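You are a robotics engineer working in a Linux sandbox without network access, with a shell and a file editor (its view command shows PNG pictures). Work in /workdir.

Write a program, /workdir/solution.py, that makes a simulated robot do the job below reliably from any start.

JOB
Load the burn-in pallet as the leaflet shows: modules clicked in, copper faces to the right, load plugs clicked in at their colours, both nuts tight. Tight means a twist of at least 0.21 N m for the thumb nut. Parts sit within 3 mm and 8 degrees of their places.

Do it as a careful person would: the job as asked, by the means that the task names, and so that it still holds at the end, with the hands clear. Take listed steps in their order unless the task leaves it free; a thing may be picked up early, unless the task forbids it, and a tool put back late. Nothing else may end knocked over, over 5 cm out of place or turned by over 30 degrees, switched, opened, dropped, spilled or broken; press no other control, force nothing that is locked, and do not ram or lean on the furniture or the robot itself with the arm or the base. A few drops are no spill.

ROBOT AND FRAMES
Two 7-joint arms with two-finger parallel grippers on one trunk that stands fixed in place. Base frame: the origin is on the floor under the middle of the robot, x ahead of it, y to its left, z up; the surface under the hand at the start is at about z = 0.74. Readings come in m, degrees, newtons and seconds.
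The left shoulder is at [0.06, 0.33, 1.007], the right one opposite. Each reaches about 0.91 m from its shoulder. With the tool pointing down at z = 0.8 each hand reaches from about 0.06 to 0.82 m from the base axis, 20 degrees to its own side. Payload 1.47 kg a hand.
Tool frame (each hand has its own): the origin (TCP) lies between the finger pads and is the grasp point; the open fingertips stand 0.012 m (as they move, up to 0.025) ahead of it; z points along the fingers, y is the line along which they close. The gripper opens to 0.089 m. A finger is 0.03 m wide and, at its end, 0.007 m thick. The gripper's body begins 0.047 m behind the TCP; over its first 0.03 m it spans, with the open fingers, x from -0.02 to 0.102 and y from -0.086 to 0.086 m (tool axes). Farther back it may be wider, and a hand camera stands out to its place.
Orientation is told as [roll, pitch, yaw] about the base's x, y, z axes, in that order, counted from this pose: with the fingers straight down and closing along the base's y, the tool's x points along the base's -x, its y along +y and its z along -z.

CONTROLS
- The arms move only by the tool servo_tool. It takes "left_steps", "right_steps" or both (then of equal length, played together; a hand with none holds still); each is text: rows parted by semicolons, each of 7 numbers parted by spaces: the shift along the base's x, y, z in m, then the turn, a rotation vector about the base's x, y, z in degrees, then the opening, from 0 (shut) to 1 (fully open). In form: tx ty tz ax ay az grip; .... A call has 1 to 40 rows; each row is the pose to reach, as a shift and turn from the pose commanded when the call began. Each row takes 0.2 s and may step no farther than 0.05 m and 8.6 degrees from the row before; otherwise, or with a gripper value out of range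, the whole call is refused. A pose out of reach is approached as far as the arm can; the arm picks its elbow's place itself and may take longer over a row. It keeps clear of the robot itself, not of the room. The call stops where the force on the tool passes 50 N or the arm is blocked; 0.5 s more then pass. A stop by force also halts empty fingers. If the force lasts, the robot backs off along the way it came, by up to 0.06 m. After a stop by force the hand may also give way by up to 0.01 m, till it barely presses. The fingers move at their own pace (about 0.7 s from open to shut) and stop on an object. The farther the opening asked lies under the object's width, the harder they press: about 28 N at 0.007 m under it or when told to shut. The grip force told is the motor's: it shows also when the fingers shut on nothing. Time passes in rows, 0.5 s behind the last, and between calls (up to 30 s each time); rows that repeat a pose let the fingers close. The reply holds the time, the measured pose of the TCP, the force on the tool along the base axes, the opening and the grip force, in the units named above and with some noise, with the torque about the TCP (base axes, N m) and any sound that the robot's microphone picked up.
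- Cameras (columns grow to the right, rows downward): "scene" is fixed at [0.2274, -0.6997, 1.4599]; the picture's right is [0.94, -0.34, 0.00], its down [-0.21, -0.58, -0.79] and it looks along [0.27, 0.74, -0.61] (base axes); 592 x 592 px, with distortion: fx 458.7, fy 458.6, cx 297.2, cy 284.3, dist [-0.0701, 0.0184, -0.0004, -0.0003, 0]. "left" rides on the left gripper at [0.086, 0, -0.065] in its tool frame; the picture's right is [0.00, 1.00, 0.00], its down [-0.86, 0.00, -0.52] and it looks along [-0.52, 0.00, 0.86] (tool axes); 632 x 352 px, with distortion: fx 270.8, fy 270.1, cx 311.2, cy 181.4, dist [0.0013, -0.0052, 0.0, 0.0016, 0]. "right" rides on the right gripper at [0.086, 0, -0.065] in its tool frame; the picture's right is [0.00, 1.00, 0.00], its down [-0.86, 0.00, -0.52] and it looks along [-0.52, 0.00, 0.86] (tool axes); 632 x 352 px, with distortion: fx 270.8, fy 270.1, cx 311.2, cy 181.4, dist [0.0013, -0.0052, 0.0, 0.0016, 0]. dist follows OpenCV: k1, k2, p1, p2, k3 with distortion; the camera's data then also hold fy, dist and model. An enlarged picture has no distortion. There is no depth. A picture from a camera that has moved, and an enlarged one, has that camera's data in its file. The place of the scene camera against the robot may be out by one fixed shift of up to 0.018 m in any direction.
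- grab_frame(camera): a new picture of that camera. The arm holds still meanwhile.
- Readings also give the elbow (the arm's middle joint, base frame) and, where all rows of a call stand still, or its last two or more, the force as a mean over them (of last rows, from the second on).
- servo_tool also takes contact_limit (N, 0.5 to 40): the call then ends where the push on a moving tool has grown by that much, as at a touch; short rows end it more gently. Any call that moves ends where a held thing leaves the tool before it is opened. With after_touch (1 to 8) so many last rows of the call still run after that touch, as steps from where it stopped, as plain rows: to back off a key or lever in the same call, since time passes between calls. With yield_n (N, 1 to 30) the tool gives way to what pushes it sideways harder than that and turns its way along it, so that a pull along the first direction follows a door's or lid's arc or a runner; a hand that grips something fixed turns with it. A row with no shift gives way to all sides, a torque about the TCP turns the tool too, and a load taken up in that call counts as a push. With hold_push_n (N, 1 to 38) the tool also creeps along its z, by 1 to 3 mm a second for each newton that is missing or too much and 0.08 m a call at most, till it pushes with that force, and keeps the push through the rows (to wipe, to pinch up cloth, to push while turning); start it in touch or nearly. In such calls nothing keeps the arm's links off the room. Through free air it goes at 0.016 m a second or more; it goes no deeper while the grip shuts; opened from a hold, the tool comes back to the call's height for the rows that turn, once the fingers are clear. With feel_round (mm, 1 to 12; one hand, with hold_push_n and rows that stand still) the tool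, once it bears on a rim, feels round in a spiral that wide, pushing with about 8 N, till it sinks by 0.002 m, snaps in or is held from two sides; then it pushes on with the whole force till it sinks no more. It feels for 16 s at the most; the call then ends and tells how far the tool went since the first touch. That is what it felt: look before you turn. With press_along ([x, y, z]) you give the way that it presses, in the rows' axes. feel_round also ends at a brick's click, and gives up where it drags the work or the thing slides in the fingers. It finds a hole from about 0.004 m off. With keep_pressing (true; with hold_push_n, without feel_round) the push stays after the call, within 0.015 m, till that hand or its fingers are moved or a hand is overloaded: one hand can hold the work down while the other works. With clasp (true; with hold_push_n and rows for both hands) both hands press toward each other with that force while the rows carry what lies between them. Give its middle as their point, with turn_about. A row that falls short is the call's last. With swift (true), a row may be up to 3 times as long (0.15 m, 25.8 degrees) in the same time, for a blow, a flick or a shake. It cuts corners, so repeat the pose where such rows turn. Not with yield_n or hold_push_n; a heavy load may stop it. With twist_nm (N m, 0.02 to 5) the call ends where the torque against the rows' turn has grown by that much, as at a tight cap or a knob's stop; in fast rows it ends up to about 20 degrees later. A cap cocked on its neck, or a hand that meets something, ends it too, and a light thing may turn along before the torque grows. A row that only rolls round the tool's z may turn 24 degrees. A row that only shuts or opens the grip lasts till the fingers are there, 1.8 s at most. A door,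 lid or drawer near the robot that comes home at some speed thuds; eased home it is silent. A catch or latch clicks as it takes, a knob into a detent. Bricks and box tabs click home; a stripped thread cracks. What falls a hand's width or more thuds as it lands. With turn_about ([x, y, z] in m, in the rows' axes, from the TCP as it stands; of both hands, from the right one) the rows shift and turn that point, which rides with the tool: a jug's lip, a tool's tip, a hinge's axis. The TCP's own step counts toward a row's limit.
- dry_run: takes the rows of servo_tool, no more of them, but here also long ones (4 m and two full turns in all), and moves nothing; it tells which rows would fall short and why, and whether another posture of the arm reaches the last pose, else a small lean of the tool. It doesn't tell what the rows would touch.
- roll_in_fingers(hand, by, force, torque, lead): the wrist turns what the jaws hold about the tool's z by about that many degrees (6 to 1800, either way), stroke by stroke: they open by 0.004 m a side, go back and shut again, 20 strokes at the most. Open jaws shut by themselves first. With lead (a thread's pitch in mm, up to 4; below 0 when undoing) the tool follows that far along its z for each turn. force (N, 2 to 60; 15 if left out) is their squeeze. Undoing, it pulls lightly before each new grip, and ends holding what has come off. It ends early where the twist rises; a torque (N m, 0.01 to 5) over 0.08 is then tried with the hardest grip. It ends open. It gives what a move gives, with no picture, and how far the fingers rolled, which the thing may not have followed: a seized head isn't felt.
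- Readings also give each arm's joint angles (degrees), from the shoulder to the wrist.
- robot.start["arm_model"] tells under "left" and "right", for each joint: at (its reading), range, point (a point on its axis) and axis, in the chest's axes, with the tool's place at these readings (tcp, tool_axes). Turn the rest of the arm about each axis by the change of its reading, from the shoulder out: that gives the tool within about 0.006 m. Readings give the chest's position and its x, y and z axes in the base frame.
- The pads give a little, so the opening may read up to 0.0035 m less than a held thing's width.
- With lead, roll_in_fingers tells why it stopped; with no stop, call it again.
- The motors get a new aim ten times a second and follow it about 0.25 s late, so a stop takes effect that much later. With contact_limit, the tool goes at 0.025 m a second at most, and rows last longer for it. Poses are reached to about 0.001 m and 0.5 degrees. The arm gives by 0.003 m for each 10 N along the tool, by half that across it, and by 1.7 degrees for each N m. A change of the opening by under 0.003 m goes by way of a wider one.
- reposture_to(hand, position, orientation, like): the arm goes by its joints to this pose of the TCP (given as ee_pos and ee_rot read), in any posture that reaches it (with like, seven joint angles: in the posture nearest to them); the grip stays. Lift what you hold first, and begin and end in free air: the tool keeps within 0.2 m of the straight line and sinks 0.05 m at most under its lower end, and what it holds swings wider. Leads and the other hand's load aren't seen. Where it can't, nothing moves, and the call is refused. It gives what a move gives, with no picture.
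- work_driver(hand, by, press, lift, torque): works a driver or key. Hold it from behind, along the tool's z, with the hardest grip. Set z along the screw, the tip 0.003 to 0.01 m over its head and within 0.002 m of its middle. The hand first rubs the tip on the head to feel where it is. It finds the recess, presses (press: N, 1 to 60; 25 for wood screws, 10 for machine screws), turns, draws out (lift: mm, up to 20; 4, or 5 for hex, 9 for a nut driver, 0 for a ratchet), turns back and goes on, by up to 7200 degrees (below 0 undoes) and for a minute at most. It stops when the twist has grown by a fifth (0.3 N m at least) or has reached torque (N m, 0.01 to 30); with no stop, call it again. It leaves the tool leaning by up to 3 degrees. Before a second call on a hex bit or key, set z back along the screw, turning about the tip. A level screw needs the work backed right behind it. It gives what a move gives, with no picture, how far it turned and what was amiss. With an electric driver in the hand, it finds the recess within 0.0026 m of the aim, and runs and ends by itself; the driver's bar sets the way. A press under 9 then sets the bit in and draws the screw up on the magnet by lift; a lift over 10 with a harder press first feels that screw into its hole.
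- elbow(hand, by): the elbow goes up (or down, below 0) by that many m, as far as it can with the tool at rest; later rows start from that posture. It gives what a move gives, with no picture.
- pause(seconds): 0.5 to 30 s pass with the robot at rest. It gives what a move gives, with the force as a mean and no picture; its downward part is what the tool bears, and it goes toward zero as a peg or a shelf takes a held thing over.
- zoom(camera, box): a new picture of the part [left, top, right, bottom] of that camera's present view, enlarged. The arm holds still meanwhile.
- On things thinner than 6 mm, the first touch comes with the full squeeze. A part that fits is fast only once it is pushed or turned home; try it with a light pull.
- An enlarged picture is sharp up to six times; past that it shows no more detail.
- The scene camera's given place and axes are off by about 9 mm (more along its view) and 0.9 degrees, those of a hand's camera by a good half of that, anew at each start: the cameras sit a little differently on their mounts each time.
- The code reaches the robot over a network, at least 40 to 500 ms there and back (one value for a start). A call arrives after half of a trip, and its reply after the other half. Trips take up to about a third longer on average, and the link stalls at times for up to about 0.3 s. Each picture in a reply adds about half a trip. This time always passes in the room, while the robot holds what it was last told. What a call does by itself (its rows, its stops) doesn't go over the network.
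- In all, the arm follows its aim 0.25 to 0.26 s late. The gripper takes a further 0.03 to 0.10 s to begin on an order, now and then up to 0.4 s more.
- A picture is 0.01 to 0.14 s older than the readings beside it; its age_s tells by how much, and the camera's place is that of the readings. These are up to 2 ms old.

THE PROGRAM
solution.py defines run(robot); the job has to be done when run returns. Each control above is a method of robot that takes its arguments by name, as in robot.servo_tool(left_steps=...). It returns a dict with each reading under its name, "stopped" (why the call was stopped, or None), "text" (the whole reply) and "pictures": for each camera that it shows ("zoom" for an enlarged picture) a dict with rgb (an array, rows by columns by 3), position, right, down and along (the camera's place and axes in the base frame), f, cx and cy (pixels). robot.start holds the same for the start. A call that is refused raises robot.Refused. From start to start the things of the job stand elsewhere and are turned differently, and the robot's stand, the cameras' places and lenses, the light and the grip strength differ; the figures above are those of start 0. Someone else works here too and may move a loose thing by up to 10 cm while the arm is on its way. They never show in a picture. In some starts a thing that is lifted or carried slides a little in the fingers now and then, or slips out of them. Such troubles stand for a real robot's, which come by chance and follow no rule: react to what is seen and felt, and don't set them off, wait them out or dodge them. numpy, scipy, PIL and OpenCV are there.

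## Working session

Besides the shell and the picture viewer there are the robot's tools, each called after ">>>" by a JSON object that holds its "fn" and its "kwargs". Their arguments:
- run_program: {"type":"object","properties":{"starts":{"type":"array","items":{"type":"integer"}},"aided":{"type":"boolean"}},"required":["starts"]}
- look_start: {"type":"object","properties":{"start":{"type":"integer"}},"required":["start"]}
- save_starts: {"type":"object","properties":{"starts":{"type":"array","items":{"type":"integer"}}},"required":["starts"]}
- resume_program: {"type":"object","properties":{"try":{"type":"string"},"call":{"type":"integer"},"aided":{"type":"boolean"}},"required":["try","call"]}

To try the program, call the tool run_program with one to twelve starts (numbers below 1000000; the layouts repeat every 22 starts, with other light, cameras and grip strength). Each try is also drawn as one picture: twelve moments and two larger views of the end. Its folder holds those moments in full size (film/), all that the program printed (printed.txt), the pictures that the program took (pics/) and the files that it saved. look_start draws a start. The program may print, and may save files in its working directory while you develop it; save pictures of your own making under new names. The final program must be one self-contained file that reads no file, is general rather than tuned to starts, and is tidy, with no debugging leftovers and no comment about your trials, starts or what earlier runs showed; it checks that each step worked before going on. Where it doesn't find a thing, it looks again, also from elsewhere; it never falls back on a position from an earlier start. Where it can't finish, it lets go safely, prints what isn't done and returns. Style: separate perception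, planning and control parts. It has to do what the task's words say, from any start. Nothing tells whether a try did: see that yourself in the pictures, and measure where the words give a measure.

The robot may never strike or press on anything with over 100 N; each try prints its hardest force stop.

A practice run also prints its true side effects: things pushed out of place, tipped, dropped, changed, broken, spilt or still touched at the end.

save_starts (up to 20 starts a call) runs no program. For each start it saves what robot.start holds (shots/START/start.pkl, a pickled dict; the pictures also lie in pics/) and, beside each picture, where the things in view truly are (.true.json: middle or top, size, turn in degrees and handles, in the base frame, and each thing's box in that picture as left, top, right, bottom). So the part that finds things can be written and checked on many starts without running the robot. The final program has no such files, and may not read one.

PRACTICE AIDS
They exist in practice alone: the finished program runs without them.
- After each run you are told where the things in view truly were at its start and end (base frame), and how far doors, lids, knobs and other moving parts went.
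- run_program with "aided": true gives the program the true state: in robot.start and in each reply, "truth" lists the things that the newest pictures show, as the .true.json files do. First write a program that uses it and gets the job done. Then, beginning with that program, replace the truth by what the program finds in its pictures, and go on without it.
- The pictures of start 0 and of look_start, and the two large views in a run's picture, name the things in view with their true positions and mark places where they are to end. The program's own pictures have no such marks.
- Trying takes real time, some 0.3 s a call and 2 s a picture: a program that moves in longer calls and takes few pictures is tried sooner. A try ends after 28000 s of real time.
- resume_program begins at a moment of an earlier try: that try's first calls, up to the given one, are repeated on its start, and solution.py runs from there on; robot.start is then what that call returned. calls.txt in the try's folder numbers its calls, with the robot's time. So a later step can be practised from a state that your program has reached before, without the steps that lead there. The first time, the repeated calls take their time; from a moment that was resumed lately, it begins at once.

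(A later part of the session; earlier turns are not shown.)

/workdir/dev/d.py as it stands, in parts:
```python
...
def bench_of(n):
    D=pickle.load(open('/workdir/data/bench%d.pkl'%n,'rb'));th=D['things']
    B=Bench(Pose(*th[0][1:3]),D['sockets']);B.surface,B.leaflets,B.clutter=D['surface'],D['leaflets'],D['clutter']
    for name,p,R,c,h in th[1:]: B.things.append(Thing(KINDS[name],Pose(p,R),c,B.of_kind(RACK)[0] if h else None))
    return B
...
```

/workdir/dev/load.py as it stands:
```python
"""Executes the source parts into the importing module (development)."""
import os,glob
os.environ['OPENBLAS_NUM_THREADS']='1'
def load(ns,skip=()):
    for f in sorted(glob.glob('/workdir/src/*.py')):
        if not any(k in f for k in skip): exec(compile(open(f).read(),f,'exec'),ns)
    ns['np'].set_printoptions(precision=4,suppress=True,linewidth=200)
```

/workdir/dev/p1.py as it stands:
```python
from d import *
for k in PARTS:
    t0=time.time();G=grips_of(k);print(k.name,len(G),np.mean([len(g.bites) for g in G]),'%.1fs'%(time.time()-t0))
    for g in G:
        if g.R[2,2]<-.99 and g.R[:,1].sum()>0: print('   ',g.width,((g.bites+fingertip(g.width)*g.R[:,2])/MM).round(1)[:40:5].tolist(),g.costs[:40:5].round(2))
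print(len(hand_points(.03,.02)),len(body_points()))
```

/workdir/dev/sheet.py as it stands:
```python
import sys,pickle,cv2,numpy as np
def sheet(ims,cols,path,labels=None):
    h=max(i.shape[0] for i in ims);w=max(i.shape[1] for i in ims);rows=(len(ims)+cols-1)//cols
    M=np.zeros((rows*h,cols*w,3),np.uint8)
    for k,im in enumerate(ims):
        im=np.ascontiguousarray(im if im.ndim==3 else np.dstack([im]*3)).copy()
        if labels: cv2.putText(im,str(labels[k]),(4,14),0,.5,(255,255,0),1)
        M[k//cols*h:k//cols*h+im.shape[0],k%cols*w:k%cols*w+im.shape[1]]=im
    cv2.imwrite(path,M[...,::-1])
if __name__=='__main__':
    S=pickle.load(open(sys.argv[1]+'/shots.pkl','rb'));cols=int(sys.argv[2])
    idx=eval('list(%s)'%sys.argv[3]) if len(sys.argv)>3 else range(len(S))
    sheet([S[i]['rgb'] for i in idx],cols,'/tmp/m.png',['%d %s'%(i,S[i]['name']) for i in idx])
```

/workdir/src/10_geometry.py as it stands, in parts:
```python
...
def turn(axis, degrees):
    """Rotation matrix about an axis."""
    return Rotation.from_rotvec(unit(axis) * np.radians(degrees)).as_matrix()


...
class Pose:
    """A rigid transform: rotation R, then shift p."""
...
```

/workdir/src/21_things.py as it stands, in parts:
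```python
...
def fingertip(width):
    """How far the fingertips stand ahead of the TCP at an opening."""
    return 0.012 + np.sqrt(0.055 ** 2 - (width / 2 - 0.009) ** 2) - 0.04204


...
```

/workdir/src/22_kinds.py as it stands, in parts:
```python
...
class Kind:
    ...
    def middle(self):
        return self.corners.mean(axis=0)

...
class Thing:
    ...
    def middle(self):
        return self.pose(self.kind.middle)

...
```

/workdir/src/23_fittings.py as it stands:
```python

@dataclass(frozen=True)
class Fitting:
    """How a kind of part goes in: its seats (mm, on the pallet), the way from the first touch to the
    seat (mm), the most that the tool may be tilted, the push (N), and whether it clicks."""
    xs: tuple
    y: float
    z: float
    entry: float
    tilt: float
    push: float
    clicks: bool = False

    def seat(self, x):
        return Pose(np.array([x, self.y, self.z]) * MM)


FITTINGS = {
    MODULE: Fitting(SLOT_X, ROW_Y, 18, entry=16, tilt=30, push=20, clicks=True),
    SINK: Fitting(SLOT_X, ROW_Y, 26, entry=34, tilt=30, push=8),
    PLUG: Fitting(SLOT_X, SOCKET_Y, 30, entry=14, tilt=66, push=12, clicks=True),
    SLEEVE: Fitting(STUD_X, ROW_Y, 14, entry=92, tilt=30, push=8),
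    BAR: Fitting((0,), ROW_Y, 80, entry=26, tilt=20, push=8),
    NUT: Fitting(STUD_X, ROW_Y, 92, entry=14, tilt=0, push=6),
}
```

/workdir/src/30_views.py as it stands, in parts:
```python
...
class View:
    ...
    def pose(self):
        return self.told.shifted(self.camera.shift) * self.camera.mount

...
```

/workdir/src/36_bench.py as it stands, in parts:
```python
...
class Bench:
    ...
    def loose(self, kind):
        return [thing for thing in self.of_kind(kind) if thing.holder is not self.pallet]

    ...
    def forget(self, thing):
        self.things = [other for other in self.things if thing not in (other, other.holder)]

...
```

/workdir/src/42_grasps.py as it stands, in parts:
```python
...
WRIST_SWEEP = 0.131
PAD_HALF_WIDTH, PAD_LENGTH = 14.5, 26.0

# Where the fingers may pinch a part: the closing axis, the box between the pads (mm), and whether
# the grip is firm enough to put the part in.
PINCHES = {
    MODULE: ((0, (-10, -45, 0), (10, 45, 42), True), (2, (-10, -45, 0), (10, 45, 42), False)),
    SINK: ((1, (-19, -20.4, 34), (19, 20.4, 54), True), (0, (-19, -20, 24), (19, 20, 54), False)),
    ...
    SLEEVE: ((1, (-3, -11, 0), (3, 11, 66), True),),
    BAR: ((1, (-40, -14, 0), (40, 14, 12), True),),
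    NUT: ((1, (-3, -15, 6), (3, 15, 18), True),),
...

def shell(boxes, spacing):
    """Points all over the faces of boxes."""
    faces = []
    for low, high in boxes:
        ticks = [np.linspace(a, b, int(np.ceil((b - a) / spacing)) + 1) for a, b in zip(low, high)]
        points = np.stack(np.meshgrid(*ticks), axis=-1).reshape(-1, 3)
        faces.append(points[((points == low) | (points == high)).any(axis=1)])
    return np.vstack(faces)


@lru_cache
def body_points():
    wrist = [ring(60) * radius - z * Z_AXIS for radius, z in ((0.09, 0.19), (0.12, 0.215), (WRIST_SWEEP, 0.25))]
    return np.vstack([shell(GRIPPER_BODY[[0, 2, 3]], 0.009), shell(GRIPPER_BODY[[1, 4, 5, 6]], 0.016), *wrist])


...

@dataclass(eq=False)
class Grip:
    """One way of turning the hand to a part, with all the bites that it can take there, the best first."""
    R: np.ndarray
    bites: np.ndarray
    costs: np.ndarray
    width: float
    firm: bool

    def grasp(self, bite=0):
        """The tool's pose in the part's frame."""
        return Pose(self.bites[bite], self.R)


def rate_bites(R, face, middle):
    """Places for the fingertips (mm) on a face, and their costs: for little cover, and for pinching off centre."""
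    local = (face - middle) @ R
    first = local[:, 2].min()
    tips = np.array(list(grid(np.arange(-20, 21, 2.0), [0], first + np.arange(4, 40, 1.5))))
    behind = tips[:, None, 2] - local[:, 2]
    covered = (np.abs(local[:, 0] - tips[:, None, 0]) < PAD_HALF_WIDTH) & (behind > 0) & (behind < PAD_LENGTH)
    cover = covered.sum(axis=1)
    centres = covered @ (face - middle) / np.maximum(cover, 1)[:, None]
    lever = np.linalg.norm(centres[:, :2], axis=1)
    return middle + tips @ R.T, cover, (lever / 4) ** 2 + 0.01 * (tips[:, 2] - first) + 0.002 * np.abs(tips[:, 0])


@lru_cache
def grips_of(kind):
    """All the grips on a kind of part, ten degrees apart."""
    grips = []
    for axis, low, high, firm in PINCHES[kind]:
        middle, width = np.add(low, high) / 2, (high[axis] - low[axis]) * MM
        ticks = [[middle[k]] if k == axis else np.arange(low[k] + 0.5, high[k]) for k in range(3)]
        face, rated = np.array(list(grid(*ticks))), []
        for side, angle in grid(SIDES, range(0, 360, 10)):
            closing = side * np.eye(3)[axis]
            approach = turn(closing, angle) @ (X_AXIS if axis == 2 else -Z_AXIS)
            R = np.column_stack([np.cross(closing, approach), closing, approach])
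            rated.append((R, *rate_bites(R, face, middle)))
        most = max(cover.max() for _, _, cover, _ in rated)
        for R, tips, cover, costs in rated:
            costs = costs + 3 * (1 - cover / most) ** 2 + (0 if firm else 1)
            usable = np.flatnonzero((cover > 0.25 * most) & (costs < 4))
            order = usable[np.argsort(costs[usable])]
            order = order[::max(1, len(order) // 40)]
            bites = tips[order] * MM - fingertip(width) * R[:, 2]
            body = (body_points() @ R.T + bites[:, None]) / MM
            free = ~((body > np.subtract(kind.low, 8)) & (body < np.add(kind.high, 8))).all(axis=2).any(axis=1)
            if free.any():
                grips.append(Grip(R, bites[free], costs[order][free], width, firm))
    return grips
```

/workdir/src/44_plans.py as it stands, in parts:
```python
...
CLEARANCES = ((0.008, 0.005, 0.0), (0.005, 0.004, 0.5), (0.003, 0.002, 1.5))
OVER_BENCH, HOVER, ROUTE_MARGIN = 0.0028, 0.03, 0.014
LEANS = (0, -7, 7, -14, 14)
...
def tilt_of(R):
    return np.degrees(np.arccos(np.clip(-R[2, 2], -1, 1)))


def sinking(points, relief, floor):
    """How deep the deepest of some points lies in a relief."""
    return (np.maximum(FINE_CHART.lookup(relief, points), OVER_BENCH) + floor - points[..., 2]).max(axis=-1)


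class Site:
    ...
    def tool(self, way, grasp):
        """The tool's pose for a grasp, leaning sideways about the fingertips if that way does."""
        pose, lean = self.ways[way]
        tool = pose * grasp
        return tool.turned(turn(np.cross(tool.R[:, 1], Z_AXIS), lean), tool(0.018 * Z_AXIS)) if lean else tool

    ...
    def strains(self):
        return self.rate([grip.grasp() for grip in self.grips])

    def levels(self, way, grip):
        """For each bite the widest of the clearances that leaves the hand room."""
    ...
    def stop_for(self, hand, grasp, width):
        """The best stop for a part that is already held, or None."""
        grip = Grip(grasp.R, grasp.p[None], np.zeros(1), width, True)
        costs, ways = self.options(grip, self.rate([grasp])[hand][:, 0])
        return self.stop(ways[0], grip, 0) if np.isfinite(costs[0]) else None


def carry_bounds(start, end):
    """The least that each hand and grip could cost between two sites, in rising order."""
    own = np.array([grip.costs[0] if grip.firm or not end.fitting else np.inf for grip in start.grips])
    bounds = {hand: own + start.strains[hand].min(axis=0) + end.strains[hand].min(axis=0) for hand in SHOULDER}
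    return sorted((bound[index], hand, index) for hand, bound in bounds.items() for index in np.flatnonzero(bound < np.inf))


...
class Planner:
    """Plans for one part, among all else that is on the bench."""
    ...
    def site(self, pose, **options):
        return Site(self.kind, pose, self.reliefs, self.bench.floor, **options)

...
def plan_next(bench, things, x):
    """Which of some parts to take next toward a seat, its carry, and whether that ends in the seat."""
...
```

```bash
cd /workdir && python3 - <<'EOF'
s=open('src/42_grasps.py').read()
a=s.index("def rate_bites");b=s.index("@lru_cache\ndef grips_of")
s=s[:a]+'''def rate_bites(R, face, middle):
    """Places for the fingertips (mm) on a face: how much of it the pads cover, and what pinching off centre costs."""
    local = (face - middle) @ R
    depths = np.arange(4, min(np.ptp(local[:, 2]) + 1, 38), 1.0 if len(face) < 600 else 2.0)
    tips = np.array(list(grid(np.arange(-16, 17, 2.0), [0], local[:, 2].min() + depths)))
    behind = tips[:, None, 2] - local[:, 2]
    covered = (np.abs(local[:, 0] - tips[:, None, 0]) < PAD_HALF_WIDTH) & (behind > 0) & (behind < PAD_LENGTH)
    cover = covered.sum(axis=1)
    centres = covered @ (face - middle) / np.maximum(cover, 1)[:, None]
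    lever, aside = np.linalg.norm(centres[:, :2], axis=1), centres @ R[:, 0] - tips[:, 0]
    return middle + tips @ R.T, cover, (lever / 4) ** 2 + (aside / 7) ** 2 + 0.01 * (tips[:, 2] - local[:, 2].min())


'''+s[b:]
s=s.replace('''            usable = np.flatnonzero((cover > 0.25 * most) & (costs < 4))
            order = usable[np.argsort(costs[usable])]
            order = order[::max(1, len(order) // 40)]
''','''            usable = np.flatnonzero((cover > 0.25 * most) & (costs < 4))
            order = usable[np.argsort(costs[usable])]
            order = np.hstack([order[:25], order[25::1 + len(order) // 40]])
''')
s=s.replace('''    MODULE: ((0, (-10, -45, 0), (10, 45, 42), True), (2, (-10, -45, 0), (10, 45, 42), False)),''','''    MODULE: ((0, (-10, -22, 4), (10, 22, 42), True), (2, (-10, -22, 0), (10, 22, 42), False)),''')
s=s.replace("BAR: ((1, (-40, -14, 0), (40, 14, 12), True),),","BAR: ((1, (-22, -14, 0), (22, 14, 12), True),),")
open('src/42_grasps.py','w').write(s)
EOF
cd dev && python3 p1.py
cat > p2.py <<'EOF'
from d import *
def next_seats(B,kind,done):
    f=FITTINGS[kind];xs=[x for x in f.xs if x not in done]
    if kind is PLUG:
        c=[c for c in COLOURS if B.sockets[c] not in done and any(t.colour==c for t in B.loose(PLUG))][0]
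        return B.sockets[c],[t for t in B.loose(PLUG) if t.colour==c]
    things=B.loose(kind);m=np.mean([t.middle for t in things],axis=0)
    return max(xs,key=lambda x:np.linalg.norm((B.pallet.pose*f.seat(x)).p-m)),things
tot=0
for n in eval(sys.argv[1]):
    B=bench_of(n);print('layout',n,B.pallet.pose.p,round(B.pallet.pose.yaw));T0=time.time()
    for kind in PARTS:
        done=[];o=[]
        for it in range(12):
            if not B.loose(kind): break
            x,things=next_seats(B,kind,done);t0=time.time();r=plan_next(B,things,x)
            if not r: o.append('FAIL %s'%[t.middle.round(2) for t in things]);B.forget(things[0]);continue
            t,c,final=r
            o.append('%s%s %.1f t%d/%d g%d/%d%s'%('' if final else 'RELAY ',c.hand[0],c.cost,round(tilt_of(c.pick.tool.R))*np.sign(c.pick.tool.R[2,0]+1e-6),round(tilt_of(c.place.tool.R))*np.sign(c.place.tool.R[2,0]+1e-6),round((c.pick.opening-c.width)*500),round((c.place.opening-c.width)*500),' L%d'%c.pick.lean if c.pick.lean else '')+(' %.0fs'%(time.time()-t0) if time.time()-t0>2 else ''))
            t.pose=c.place.part;t.holder=B.pallet if final else None
            if final: done.append(x)
        print('   ',kind.name.split()[-1],' | '.join(o))
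    print('    time %.0f'%(time.time()-T0))
EOF
python3 -u p2.py "range(0,4)"
```

```text
power module 144 39.541666666666664 1.4s
    0.02 [[0.0, 0.0, 15.5], [0.0, 0.0, 9.5], [0.0, -2.0, 15.5], [0.0, 2.0, 13.5], [0.0, 2.0, 9.5], [0.0, -2.0, 5.5], [0.0, -4.0, 17.5], [0.0, 4.0, 5.5]] [0.28 0.34 0.53 0.55 0.59 0.63 1.28 1.38]
heat sink 144 45.125 1.3s
    0.040799999999999996 [[0.0, 0.0, 35.5], [-2.0, 0.0, 37.5], [2.0, 0.0, 41.5], [0.0, 0.0, 45.5], [4.0, 0.0, 39.5], [-4.0, 0.0, 41.5], [6.0, 0.0, 37.5], [-8.0, 0.0, 35.5]] [0.25 0.59 0.94 1.24 1.49 1.69 2.28 3.04]
    0.038 [[0.0, 0.0, 29.5], [0.0, 0.0, 35.5], [0.0, -2.0, 25.5], [0.0, 2.0, 33.5], [0.0, -2.0, 37.5], [0.0, -4.0, 29.5], [0.0, -4.0, 31.5], [0.0, 2.0, 45.5]] [1.27 1.5  1.54 1.64 1.9  2.27 2.32 2.81]
load plug 216 53.175925925925924 1.3s
    0.032 [[0.0, 0.0, 2.5], [0.0, 0.0, 5.5], [0.0, 2.0, 3.5], [0.0, -2.0, 4.5], [0.0, 2.0, 6.5], [0.0, 0.0, 9.5], [0.0, -4.0, 10.5], [0.0, 6.0, 9.5]] [0.28 0.36 0.38 0.41 0.48 0.56 0.96 1.3 ]
    0.016 [[0.0, 0.0, 3.5], [2.0, 0.0, 3.5], [-2.0, 0.0, 5.5], [2.0, 0.0, 9.5], [-4.0, 0.0, 1.5], [0.0, 0.0, 15.5], [6.0, 0.0, 3.5], [2.0, 0.0, 19.5]] [0.26 0.51 0.55 0.73 0.89 1.01 1.47 1.79]
sleeve 72 58.94444444444444 0.6s
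    0.022 [[0.0, 0.0, 40.5], [0.0, 0.0, 41.5], [-2.0, 0.0, 40.5], [0.0, 0.0, 42.5], [2.0, 0.0, 37.5], [2.0, 0.0, 41.5], [-4.0, 0.0, 34.5], [-6.0, 0.0, 38.5]] [0.54 0.59 0.62 0.63 0.65 0.67 0.93 1.3 ]
locking bar 36 50.333333333333336 0.6s
    0.028 [[0.0, 0.0, 0.5], [2.0, 0.0, 1.5], [0.0, 0.0, 4.5], [-2.0, 0.0, 4.5], [2.0, 0.0, 5.5], [2.0, 0.0, 6.5], [-4.0, 0.0, 5.5], [6.0, 0.0, 2.5]] [0.26 0.61 0.84 1.09 1.3  1.55 2.05 2.74]
thumb nut 72 49.19444444444444 0.3s
    0.03 [[0.0, 0.0, 6.5], [-2.0, 0.0, 7.5], [4.0, 0.0, 6.5], [4.0, 0.0, 7.5], [2.0, 0.0, 10.5], [-6.0, 0.0, 6.5], [2.0, 0.0, 12.5], [-8.0, 0.0, 8.5]] [0.13 0.26 0.46 0.51 0.67 0.87 1.15 1.58]
1670 1062
layout 0 [0.604  0.122  0.7398] -91
    module l 2.4 t30/30 g8/8 7s | l 0.3 t0/0 g8/8 | l 0.3 t0/0 g8/8 | l 0.6 t0/0 g8/8 | l 2.6 t-30/-30 g8/8
    sink l 0.6 t0/0 g8/8 | l 0.6 t0/0 g8/8 | l 0.6 t0/0 g8/8 | r 1.8 t10/10 g8/8 | r 1.8 t10/10 g8/8
    plug r 0.3 t0/0 g8/8 | RELAY r 14.8 t10/10 g8/8 8s | l 7.4 t-40/50 g8/3 | FAIL [array([ 0.88, -0.14,  0.75])] | RELAY r 12.8 t0/0 g8/8 6s | l 7.2 t-40/50 g8/3 | l 7.5 t-40/50 g8/3
    sleeve l 0.8 t10/10 g8/8 7s | l 0.9 t10/10 g8/8 3s
    bar RELAY l 12.8 t12/10 g5/8 L7 10s | l 1.1 t0/0 g8/8
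    nut l 0.2 t0/0 g8/8 3s | r 0.2 t0/0 g8/8
    time 65
layout 1 [ 0.4648 -0.0212  0.7397] 157
    module l 2.4 t-30/-30 g8/8 8s | l 0.3 t0/0 g8/8 | l 0.5 t0/0 g8/8 | r 2.4 t30/30 g8/8 | l 0.5 t0/0 g8/8
    sink l 0.6 t0/0 g8/8 5s | r 0.6 t0/0 g8/8 | r 0.6 t0/0 g8/8 | r 1.4 t10/10 g8/8 | r 2.1 t20/20 g8/8
    plug r 0.4 t0/0 g8/8 | r 1.8 t0/0 g3/8 | RELAY r 13.5 t10/10 g8/8 7s | l 7.3 t40/-50 g8/3 | r 0.3 t0/0 g8/8 | r 0.3 t0/0 g8/8
    sleeve l 0.7 t0/0 g8/8 5s | l 0.8 t10/10 g8/8 3s
    bar RELAY r 10.8 t12/10 g10/8 L7 6s | l 1.1 t0/0 g8/8
    nut r 0.2 t0/0 g8/8 | RELAY l 5.8 t20/20 g8/8 6s | r 0.2 t0/0 g8/8
    time 51
layout 2 [ 0.5881 -0.0238  0.7396] -89
    module l 2.4 t30/30 g8/8 4s | r 0.3 t0/0 g8/8 | l 0.3 t0/0 g8/8 | r 0.4 t0/0 g8/8 | l 3.8 t-20/-20 g8/5
    sink l 0.5 t0/0 g8/8 3s | r 0.6 t0/0 g8/8 | r 1.2 t-10/-10 g8/8 | r 1.7 t10/10 g5/8 | RELAY r 8.9 t40/40 g8/8 3s | r 0.6 t0/0 g8/8
    plug r 7.7 t40/-50 g8/3 | r 0.3 t0/0 g8/8 | r 0.3 t0/0 g8/8 | RELAY r 13.8 t10/10 g8/8 7s | r 7.4 t-40/50 g8/3 | RELAY r 17.3 t20/20 g8/8 10s | r 7.5 t40/-50 g8/3
    sleeve r 0.6 t0/0 g8/8 6s | l 0.6 t0/0 g8/8 4s
    bar FAIL [array([ 0.76, -0.01,  0.75])]
    nut r 0.2 t0/0 g8/8 | l 0.5 t0/0 g8/8
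    time 59
layout 3 [0.5996 0.1249 0.7395] -93
    module l 2.4 t30/30 g8/8 4s | l 0.3 t0/0 g8/8 | l 0.6 t0/0 g8/8 | l 0.8 t0/0 g8/8 | l 2.6 t-30/-30 g8/8
    sink l 0.6 t0/0 g8/8 | l 0.6 t0/0 g8/8 | l 0.6 t0/0 g8/8 | r 1.1 t10/10 g8/8 | r 2.7 t10/10 g3/8
    plug r 0.3 t0/0 g8/8 | r 8.2 t-40/50 g5/3 3s | r 7.4 t40/-50 g8/3 | r 7.5 t40/-50 g8/3 | r 7.5 t40/-50 g8/3
    sleeve l 0.8 t10/10 g8/8 5s | l 0.9 t-10/-10 g8/8 4s
    bar l 4.5 t-10/-10 g8/5
    nut l 0.3 t0/0 g8/8 | r 0.2 t0/0 g8/8
    time 27
```

```bash
cd /workdir/dev && cat > p3.py <<'EOF'
from d import *
B=bench_of(0)
for t in B.loose(MODULE)+B.loose(SINK): B.forget(t)
for t in B.loose(PLUG):
    if t.colour not in('orange','white'): continue
    P=Planner(B,t);S=P.site(t.pose);E=P.seat(B.sockets[t.colour]);print(t,t.middle,t.pose.R[:,2])
    for i,g in enumerate(S.grips):
        R=t.pose.R@g.R
        if abs(R[2,1])<.2 and tilt_of(R)<73:
            l=S.levels(0,g);ok=l<3
            s=''
            if g.firm and tilt_of(g.R)<69:
                for w in (0,1):
                    l2=E.levels(w,g);c=g.costs+np.array([0,.5,1.5,np.inf])[l]+np.array([0,.5,1.5,np.inf])[l2];b=c.argmin()
                    s+=' | w%d strain %.1f total %.1f bite %.1f lv %d/%d tip %s'%(w,E.strains['right'][w,i],c[b],g.costs[b],l[b],l2[b],((g.bites[b]+fingertip(g.width)*g.R[:,2])/MM).round(1))
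            print('  ',g.width,'tilt %.0f'%(tilt_of(R)*np.sign(R[2,0]+1e-6)),'strain %.1f'%S.strains['right'][0,i],'best bite',g.costs[ok][:1].round(1),s)
EOF
python3 p3.py | cut -c1-220 | awk 'NR<30 || (NR>61 && NR<95)'
```

```text
white load plug [ 0.5658 -0.1097  0.7478] [-0.809   0.5878  0.    ]
   0.032 tilt -70 strain 2.4 best bite []  | w0 strain inf total inf bite 0.3 lv 3/3 tip [ 0. -4.  3.] | w1 strain 0.7 total inf bite 0.3 lv 3/3 tip [ 0. -4.  3.]
   0.032 tilt -60 strain 1.8 best bite []  | w0 strain inf total inf bite 0.3 lv 3/3 tip [ 0.  -5.8  4. ] | w1 strain 0.4 total inf bite 0.3 lv 3/3 tip [ 0.  -5.8  4. ]
   0.032 tilt -50 strain 1.3 best bite []  | w0 strain inf total inf bite 0.3 lv 3/3 tip [ 0.  -7.   5.7] | w1 strain 0.8 total inf bite 0.3 lv 3/3 tip [ 0.  -7.   5.7]
   0.032 tilt -40 strain 0.8 best bite [4.]  | w0 strain inf total inf bite 0.3 lv 3/3 tip [ 0.  -8.1  7.2] | w1 strain 1.3 total 5.5 bite 4.0 lv 0/2 tip [0.  5.5 8.1]
   0.032 tilt -30 strain 0.5 best bite [3.]  | w0 strain inf total inf bite 0.2 lv 3/3 tip [ 0.  -9.3  8.6] | w1 strain 1.9 total inf bite 0.2 lv 3/3 tip [ 0.  -9.3  8.6]
   0.032 tilt -20 strain 0.2 best bite [2.4] 
   0.032 tilt -10 strain 0.1 best bite [1.] 
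   0.032 tilt 0 strain 0.1 best bite [0.6] 
   0.032 tilt 10 strain 0.2 best bite [1.] 
   0.032 tilt 20 strain 0.3 best bite [2.4] 
   0.032 tilt 30 strain 0.5 best bite [2.9] 
   0.032 tilt 40 strain 0.8 best bite [4.] 
   0.032 tilt 50 strain 1.5 best bite [] 
   0.032 tilt 60 strain 3.3 best bite [] 
   0.032 tilt 70 strain inf best bite [] 
   0.032 tilt -70 strain inf best bite [] 
   0.032 tilt -60 strain 3.2 best bite [] 
   0.032 tilt -50 strain 1.4 best bite [] 
   0.032 tilt -40 strain 0.7 best bite [] 
   0.032 tilt -30 strain 0.4 best bite [3.] 
   0.032 tilt -20 strain 0.2 best bite [2.4] 
   0.032 tilt -10 strain 0.1 best bite [1.] 
   0.032 tilt 0 strain 0.0 best bite [0.6] 
   0.032 tilt 10 strain 0.1 best bite [1.] 
   0.032 tilt 20 strain 0.2 best bite [2.4] 
   0.032 tilt 30 strain 0.5 best bite [3.]  | w0 strain inf total inf bite 0.2 lv 3/3 tip [ 0.  -9.3  8.6] | w1 strain 1.8 total inf bite 0.2 lv 3/3 tip [ 0.  -9.3  8.6]
   0.032 tilt 40 strain 0.8 best bite [4.]  | w0 strain inf total inf bite 0.3 lv 3/3 tip [ 0.  -8.1  7.2] | w1 strain 1.2 total 5.5 bite 4.0 lv 0/2 tip [0.  5.5 8.1]
   0.032 tilt 50 strain 1.3 best bite []  | w0 strain inf total inf bite 0.3 lv 3/3 tip [ 0.  -7.   5.7] | w1 strain 0.8 total inf bite 0.3 lv 3/3 tip [ 0.  -7.   5.7]
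orange load plug [ 0.8763 -0.1423  0.7478] [0.6595 0.7517 0.    ]
   0.032 tilt -70 strain inf best bite []  | w0 strain inf total inf bite 0.3 lv 3/3 tip [ 0. -4.  3.] | w1 strain 0.2 total inf bite 0.3 lv 3/3 tip [ 0. -4.  3.]
   0.032 tilt -60 strain inf best bite []  | w0 strain inf total inf bite 0.3 lv 3/3 tip [ 0.  -5.8  4. ] | w1 strain 0.4 total inf bite 0.3 lv 3/3 tip [ 0.  -5.8  4. ]
   0.032 tilt -50 strain inf best bite []  | w0 strain inf total inf bite 0.3 lv 3/3 tip [ 0.  -7.   5.7] | w1 strain 0.8 total inf bite 0.3 lv 3/3 tip [ 0.  -7.   5.7]
   0.032 tilt -40 strain inf best bite []  | w0 strain inf total inf bite 0.3 lv 3/3 tip [ 0.  -8.1  7.2] | w1 strain 1.3 total inf bite 0.3 lv 3/3 tip [ 0.  -8.1  7.2]
   0.032 tilt -30 strain inf best bite []  | w0 strain inf total inf bite 0.2 lv 3/3 tip [ 0.  -9.3  8.6] | w1 strain 2.0 total inf bite 0.2 lv 3/3 tip [ 0.  -9.3  8.6]
   0.032 tilt -20 strain inf best bite [] 
   0.032 tilt -10 strain inf best bite [] 
   0.032 tilt 0 strain inf best bite [] 
   0.032 tilt 10 strain inf best bite [] 
   0.032 tilt 20 strain inf best bite [] 
   0.032 tilt 30 strain inf best bite [2.9] 
   0.032 tilt 40 strain inf best bite [4.] 
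   0.032 tilt 50 strain 2.7 best bite [] 
   0.032 tilt 60 strain 2.7 best bite [] 
   0.032 tilt 70 strain 3.3 best bite [] 
   0.032 tilt -70 strain 3.2 best bite [] 
   0.032 tilt -60 strain 2.7 best bite [] 
   0.032 tilt -50 strain 2.8 best bite [] 
   0.032 tilt -40 strain inf best bite [4.] 
   0.032 tilt -30 strain inf best bite [3.] 
   0.032 tilt -20 strain inf best bite [2.4] 
   0.032 tilt -10 strain inf best bite [1.] 
   0.032 tilt 0 strain inf best bite [] 
   0.032 tilt 10 strain inf best bite [] 
   0.032 tilt 20 strain inf best bite [] 
   0.032 tilt 30 strain inf best bite []  | w0 strain inf total inf bite 0.2 lv 3/3 tip [ 0.  -9.3  8.6] | w1 strain 1.9 total inf bite 0.2 lv 3/3 tip [ 0.  -9.3  8.6]
   0.032 tilt 40 strain inf best bite []  | w0 strain inf total inf bite 0.3 lv 3/3 tip [ 0.  -8.1  7.2] | w1 strain 1.3 total inf bite 0.3 lv 3/3 tip [ 0.  -8.1  7.2]
   0.032 tilt 50 strain inf best bite []  | w0 strain inf total inf bite 0.3 lv 3/3 tip [ 0.  -7.   5.7] | w1 strain 0.8 total inf bite 0.3 lv 3/3 tip [ 0.  -7.   5.7]
   0.032 tilt 60 strain inf best bite []  | w0 strain inf total inf bite 0.3 lv 3/3 tip [ 0.  -5.8  4. ] | w1 strain 0.5 total inf bite 0.3 lv 3/3 tip [ 0.  -5.8  4. ]
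   0.032 tilt 70 strain inf best bite []  | w0 strain inf total inf bite 0.3 lv 3/3 tip [ 0. -4.  3.] | w1 strain 0.3 total inf bite 0.3 lv 3/3 tip [ 0. -4.  3.]
   0.042 tilt -70 strain inf best bite [] 
   0.042 tilt -60 strain inf best bite [] 
```

```bash
cd /workdir && python3 - <<'EOF'
s=open('src/42_grasps.py').read()
a=s.index("# Where the fingers may pinch");b=s.index("def shell")
s=s[:a]+'''
@dataclass(frozen=True)
class Pinch:
    """Where the fingers may pinch a part: the closing axis, the box between the pads (mm), and what the
    hold is good for: putting the part in, only carrying it, or only sliding it over the bench."""
    axis: int
    low: tuple
    high: tuple
    use: str = "fit"


PINCHES = {
    MODULE: (Pinch(0, (-10, -22, 4), (10, 22, 42)), Pinch(2, (-10, -22, 0), (10, 22, 42), "carry")),
    SINK: (Pinch(1, (-19, -20.4, 34), (19, 20.4, 54)), Pinch(0, (-19, -20, 20), (19, 20, 54), "carry")),
    PLUG: (Pinch(0, (-16, -8, 0), (16, 8, 28)), Pinch(1, (-16, -8, 0), (16, 8, 28)),
           Pinch(2, (-12, -1, -14), (12, 1, 28), "carry")),
    SLEEVE: (Pinch(1, (-3, -11, 0), (3, 11, 66)),),
    BAR: (Pinch(1, (-22, -14, 0), (22, 14, 12)),
          *(Pinch(1, (x - 22, -14, 0), (x + 22, 14, 12), "slide") for x in (-140, -70, 70, 140))),
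    NUT: (Pinch(1, (-3, -15, 2), (3, 15, 18)),),
}


'''+s[b:]
s=s.replace("PAD_HALF_WIDTH, PAD_LENGTH = 14.5, 26.0","PAD_HALF_WIDTH, PAD_LENGTH, OVER_BENCH = 15.5, 26.0, 2.5")
a=s.index("@dataclass(eq=False)\nclass Grip")
s=s[:a]+'''@dataclass(eq=False)
class Grip:
    """One way of turning the hand to a part, with all the bites that it can take there, the best first."""
    R: np.ndarray
    bites: np.ndarray
    costs: np.ndarray
    width: float
    use: str = "fit"

    def grasp(self, bite=0):
        """The tool's pose in the part's frame."""
        return Pose(self.bites[bite], self.R)


def rate_bites(kind, pinch, R):
    """Places for the fingertips (mm) that leave room for whatever the part rests on: how much of the part
    the pads cover there, and what pinching it off centre costs."""
    middle = np.add(pinch.low, pinch.high) / 2
    ticks = [[middle[k]] if k == pinch.axis else np.arange(pinch.low[k] + 0.5, pinch.high[k]) for k in range(3)]
    face = np.array(list(grid(*ticks))) - middle
    local = face @ R
    tips = np.array(list(grid(np.arange(-22, 23, 2.0), [0], local[:, 2].min() + np.arange(4, 38, 1 + len(face) // 900))))
    reach = middle + tips @ R.T + PAD_HALF_WIDTH * np.abs(R[:, 0]) * np.sign(R[:, 2])
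    bounds = np.where(R[:, 2] > 0, kind.high, (*kind.low[:2], pinch.low[2]))
    tips = tips[(((bounds - reach) * np.sign(R[:, 2]) > OVER_BENCH) | (np.abs(R[:, 2]) < 0.3)).all(axis=1)]
    behind = tips[:, None, 2] - local[:, 2]
    covered = (np.abs(local[:, 0] - tips[:, None, 0]) < PAD_HALF_WIDTH - 1) & (behind > 0) & (behind < PAD_LENGTH)
    cover = covered.sum(axis=1)
    centres = covered @ face / np.maximum(cover, 1)[:, None]
    lever, aside = np.linalg.norm(centres[:, :2], axis=1), centres @ R[:, 0] - tips[:, 0]
    return middle + tips @ R.T, cover, (lever / 4) ** 2 + (aside / 10) ** 2 + 0.01 * (tips[:, 2] - local[:, 2].min())


@lru_cache
def grips_of(kind):
    """All the grips on a kind of part, ten degrees apart."""
    grips = []
    for pinch in PINCHES[kind]:
        width, turns = (pinch.high[pinch.axis] - pinch.low[pinch.axis]) * MM, []
        for side, angle in grid(SIDES, range(0, 360, 10)):
            closing = side * np.eye(3)[pinch.axis]
            approach = turn(closing, angle) @ (X_AXIS if pinch.axis == 2 else -Z_AXIS)
            turns.append(np.column_stack([np.cross(closing, approach), closing, approach]))
        rated = [rate_bites(kind, pinch, R) for R in turns]
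        most = max(cover.max(initial=0) for _, cover, _ in rated)
        for R, (tips, cover, costs) in zip(turns, rated):
            costs = costs + 3 * (1 - cover / most) ** 2 + (pinch.use != "fit")
            order = np.flatnonzero((cover > 0.2 * most) & (costs < 5))
            order = order[np.argsort(costs[order])]
            order = np.hstack([order[:20], order[20::1 + len(order) // 25]])
            bites = tips[order] * MM - fingertip(width) * R[:, 2]
            body = (body_points() @ R.T + bites[:, None]) / MM
            free = ~((body > np.subtract(kind.low, 8)) & (body < np.add(kind.high, 8))).all(axis=2).any(axis=1)
            if free.any():
                grips.append(Grip(R, bites[free], costs[order][free], width, pinch.use))
    return grips
'''
open('src/42_grasps.py','w').write(s)
s=open('src/44_plans.py').read()
s=s.replace("OVER_BENCH, HOVER, ROUTE_MARGIN = 0.0028, 0.03, 0.014","HOVER, ROUTE_MARGIN = 0.03, 0.014")
s=s.replace("relief, points), OVER_BENCH)","relief, points), 0.9 * OVER_BENCH * MM)")
s=s.replace("np.zeros(1), width, True)","np.zeros(1), width)")
s=s.replace('''grip.costs[0] if grip.firm or not end.fitting else np.inf for grip in start.grips])''','''grip.costs[0] if grip.use in uses else np.inf for grip in start.grips])''')
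s=s.replace('''    own = np.array([grip.costs[0]''','''    uses = ("fit",) if end.fitting else ("fit", "carry")
    own = np.array([grip.costs[0]''')
open('src/44_plans.py','w').write(s)
EOF
cd dev; sed -i 's/g.firm/g.use=="fit"/' p3.py; python3 p1.py; python3 p3.py | cut -c1-220 | grep -v "strain inf best"
```

```text
power module 144 29.541666666666668 2.1s
    0.02 [[0.0, 0.0, 15.5], [0.0, 0.0, 9.5], [0.0, -2.0, 15.5], [0.0, -2.0, 11.5], [0.0, -2.0, 9.5], [0.0, 4.0, 7.5], [0.0, -4.0, 33.5], [0.0, 8.0, 13.5]] [0.28 0.34 0.53 0.57 0.59 1.36 2.57 4.3 ]
heat sink 144 26.26388888888889 1.5s
    0.040799999999999996 [[0.0, 0.0, 37.5], [-2.0, 0.0, 37.5], [2.0, 0.0, 39.5], [2.0, 0.0, 41.5], [2.0, 0.0, 43.5], [4.0, 0.0, 44.5], [4.0, 0.0, 49.5], [-10.0, 0.0, 37.5]] [0.23 0.48 0.59 0.77 1.01 1.91 2.9  4.02]
    0.038 [[0.0, 0.0, 27.5], [0.0, 0.0, 33.5], [0.0, 2.0, 29.5], [0.0, -2.0, 31.5], [0.0, -2.0, 35.5], [0.0, 2.0, 43.5], [0.0, 6.0, 23.5], [0.0, -6.0, 43.5]] [1.28 1.4  1.53 1.57 1.76 2.54 3.57 4.54]
load plug 184 24.73913043478261 1.2s
    0.032 [[0.0, 0.0, 4.5], [0.0, 2.0, 4.5], [0.0, 0.0, 7.5], [0.0, 2.0, 7.5], [0.0, -4.0, 4.5], [0.0, 4.0, 14.5], [0.0, 10.0, 8.5], [0.0, 12.0, 8.5]] [0.24 0.28 0.28 0.32 0.4  0.92 1.58 2.33]
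    0.016 [[0.0, 0.0, 3.5], [0.0, 0.0, 8.5], [-2.0, 0.0, 4.5], [2.0, 0.0, 6.5], [2.0, 0.0, 8.5], [-2.0, 0.0, 17.5], [8.0, 0.0, 5.5], [8.0, 0.0, 17.5]] [0.25 0.39 0.51 0.56 0.64 1.47 2.19 3.2 ]
sleeve 72 39.583333333333336 0.5s
    0.022 [[0.0, 0.0, 40.5], [0.0, 0.0, 36.5], [-2.0, 0.0, 39.5], [2.0, 0.0, 41.5], [0.0, 0.0, 32.5], [6.0, 0.0, 34.5], [-6.0, 0.0, 50.5], [-2.0, 0.0, 58.5]] [0.32 0.36 0.37 0.38 0.4  0.74 1.23 1.86]
locking bar 248 13.96774193548387 1.9s
    0.028 [[0.0, 0.0, 3.5], [2.0, 0.0, 4.5], [2.0, 0.0, 6.5], [4.0, 0.0, 4.5], [4.0, 0.0, 5.5], [-6.0, 0.0, 5.5], [-8.0, 0.0, 5.5]] [0.34 0.76 1.24 1.51 1.72 2.97 4.72]
    0.028 [[-140.0, 0.0, 3.5], [-138.0, 0.0, 4.5], [-142.0, 0.0, 6.5], [-136.0, 0.0, 4.5], [-136.0, 0.0, 5.5], [-134.0, 0.0, 5.5]] [1.34 1.76 2.24 2.51 2.72 3.97]
    0.028 [[-70.0, 0.0, 3.5], [-68.0, 0.0, 4.5], [-72.0, 0.0, 6.5], [-66.0, 0.0, 4.5], [-66.0, 0.0, 5.5], [-64.0, 0.0, 5.5]] [1.34 1.76 2.24 2.51 2.72 3.97]
    0.028 [[70.0, 0.0, 3.5], [72.0, 0.0, 4.5], [68.0, 0.0, 6.5], [74.0, 0.0, 4.5], [74.0, 0.0, 5.5], [76.0, 0.0, 5.5]] [1.34 1.76 2.24 2.51 2.72 3.97]
    0.028 [[140.0, 0.0, 3.5], [142.0, 0.0, 4.5], [138.0, 0.0, 6.5], [144.0, 0.0, 4.5], [144.0, 0.0, 5.5], [146.0, 0.0, 5.5]] [1.34 1.76 2.24 2.51 2.72 3.97]
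thumb nut 56 21.928571428571427 0.2s
    0.03 [[0.0, 0.0, 5.5], [2.0, 0.0, 6.5], [2.0, 0.0, 7.5], [6.0, 0.0, 5.5], [6.0, 0.0, 6.5], [8.0, 0.0, 8.5], [10.0, 0.0, 9.5], [-10.0, 0.0, 13.5]] [0.31 0.44 0.56 0.67 0.76 1.3  1.83 2.73]
1670 1062
white load plug [ 0.5658 -0.1097  0.7478] [-0.809   0.5878  0.    ]
   0.032 tilt -70 strain 2.4 best bite []  | w0 strain inf total inf bite 2.6 lv 3/0 tip [0.  9.1 9.9] | w1 strain 0.5 total inf bite 2.6 lv 3/0 tip [0.  9.1 9.9]
   0.032 tilt -60 strain 1.8 best bite []  | w0 strain inf total inf bite 2.9 lv 3/0 tip [ 0.   8.1 12.1] | w1 strain 0.4 total inf bite 2.9 lv 3/0 tip [ 0.   8.1 12.1]
   0.032 tilt -50 strain 1.2 best bite []  | w0 strain inf total inf bite 2.9 lv 3/3 tip [ 0.   6.6 12.6] | w1 strain 0.8 total inf bite 2.9 lv 3/0 tip [ 0.   6.6 12.6]
   0.032 tilt -40 strain 0.8 best bite [2.7]  | w0 strain inf total inf bite 2.7 lv 0/3 tip [ 0.   4.7 15.3] | w1 strain 1.3 total 3.2 bite 2.7 lv 0/1 tip [ 0.   4.7 15.3]
   0.032 tilt -30 strain 0.5 best bite [2.8]  | w0 strain inf total inf bite 2.8 lv 0/3 tip [ 0.   2.7 17.9] | w1 strain 1.9 total 3.2 bite 3.2 lv 0/0 tip [ 0.   2.5 20.1]
   0.032 tilt -20 strain 0.2 best bite [2.1] 
   0.032 tilt -10 strain 0.1 best bite [0.8] 
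   0.032 tilt 0 strain 0.1 best bite [0.4] 
   0.032 tilt 10 strain 0.2 best bite [0.8] 
   0.032 tilt 20 strain 0.3 best bite [2.1] 
   0.032 tilt 30 strain 0.5 best bite [2.8] 
   0.032 tilt 40 strain 0.8 best bite [2.7] 
   0.032 tilt 50 strain 1.7 best bite [2.9] 
   0.032 tilt 60 strain 3.7 best bite [] 
   0.032 tilt -60 strain 3.6 best bite [] 
   0.032 tilt -50 strain 1.6 best bite [] 
   0.032 tilt -40 strain 0.7 best bite [] 
   0.032 tilt -30 strain 0.4 best bite [2.8] 
   0.032 tilt -20 strain 0.2 best bite [2.1] 
   0.032 tilt -10 strain 0.1 best bite [0.8] 
   0.032 tilt 0 strain 0.0 best bite [0.4] 
   0.032 tilt 10 strain 0.1 best bite [0.8] 
   0.032 tilt 20 strain 0.2 best bite [2.1] 
   0.032 tilt 30 strain 0.5 best bite [2.8]  | w0 strain inf total inf bite 2.8 lv 0/3 tip [ 0.   2.7 17.9] | w1 strain 1.8 total 3.2 bite 3.2 lv 0/0 tip [ 0.   2.5 20.1]
   0.032 tilt 40 strain 0.8 best bite [2.7]  | w0 strain inf total inf bite 2.7 lv 0/3 tip [ 0.   4.7 15.3] | w1 strain 1.2 total 3.2 bite 2.7 lv 0/1 tip [ 0.   4.7 15.3]
   0.032 tilt 50 strain 1.3 best bite [2.9]  | w0 strain inf total inf bite 2.9 lv 0/3 tip [ 0.   6.6 12.6] | w1 strain 0.8 total 2.9 bite 2.9 lv 0/0 tip [ 0.   6.6 12.6]
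   0.032 tilt 60 strain 1.9 best bite [2.9]  | w0 strain inf total inf bite 2.9 lv 0/3 tip [ 0.   8.1 12.1] | w1 strain 0.5 total 2.9 bite 2.9 lv 0/0 tip [ 0.   8.1 12.1]
   0.032 tilt 70 strain 2.5 best bite []  | w0 strain inf total inf bite 2.6 lv 3/0 tip [0.  9.1 9.9] | w1 strain 0.6 total inf bite 2.6 lv 3/0 tip [0.  9.1 9.9]
   0.042 tilt -10 strain 0.1 best bite [] 
   0.042 tilt 0 strain 0.0 best bite [] 
   0.042 tilt 10 strain 0.1 best bite [1.] 
   0.042 tilt 60 strain 1.7 best bite [4.6] 
   0.042 tilt 70 strain 2.5 best bite [] 
   0.042 tilt -70 strain 2.7 best bite [] 
   0.042 tilt -60 strain 2.0 best bite [] 
   0.042 tilt -10 strain 0.2 best bite [1.] 
   0.042 tilt 0 strain 0.2 best bite [1.] 
   0.042 tilt 10 strain 0.3 best bite [1.] 
orange load plug [ 0.8763 -0.1423  0.7478] [0.6595 0.7517 0.    ]
   0.032 tilt 40 strain 3.2 best bite [2.7] 
   0.032 tilt 50 strain 2.3 best bite [2.9] 
   0.032 tilt 60 strain 2.3 best bite [2.9] 
   0.032 tilt 70 strain 2.9 best bite [] 
   0.032 tilt -70 strain 2.9 best bite [] 
   0.032 tilt -60 strain 2.3 best bite [] 
   0.032 tilt -50 strain 2.4 best bite [] 
   0.032 tilt -40 strain 3.2 best bite [2.7] 
```

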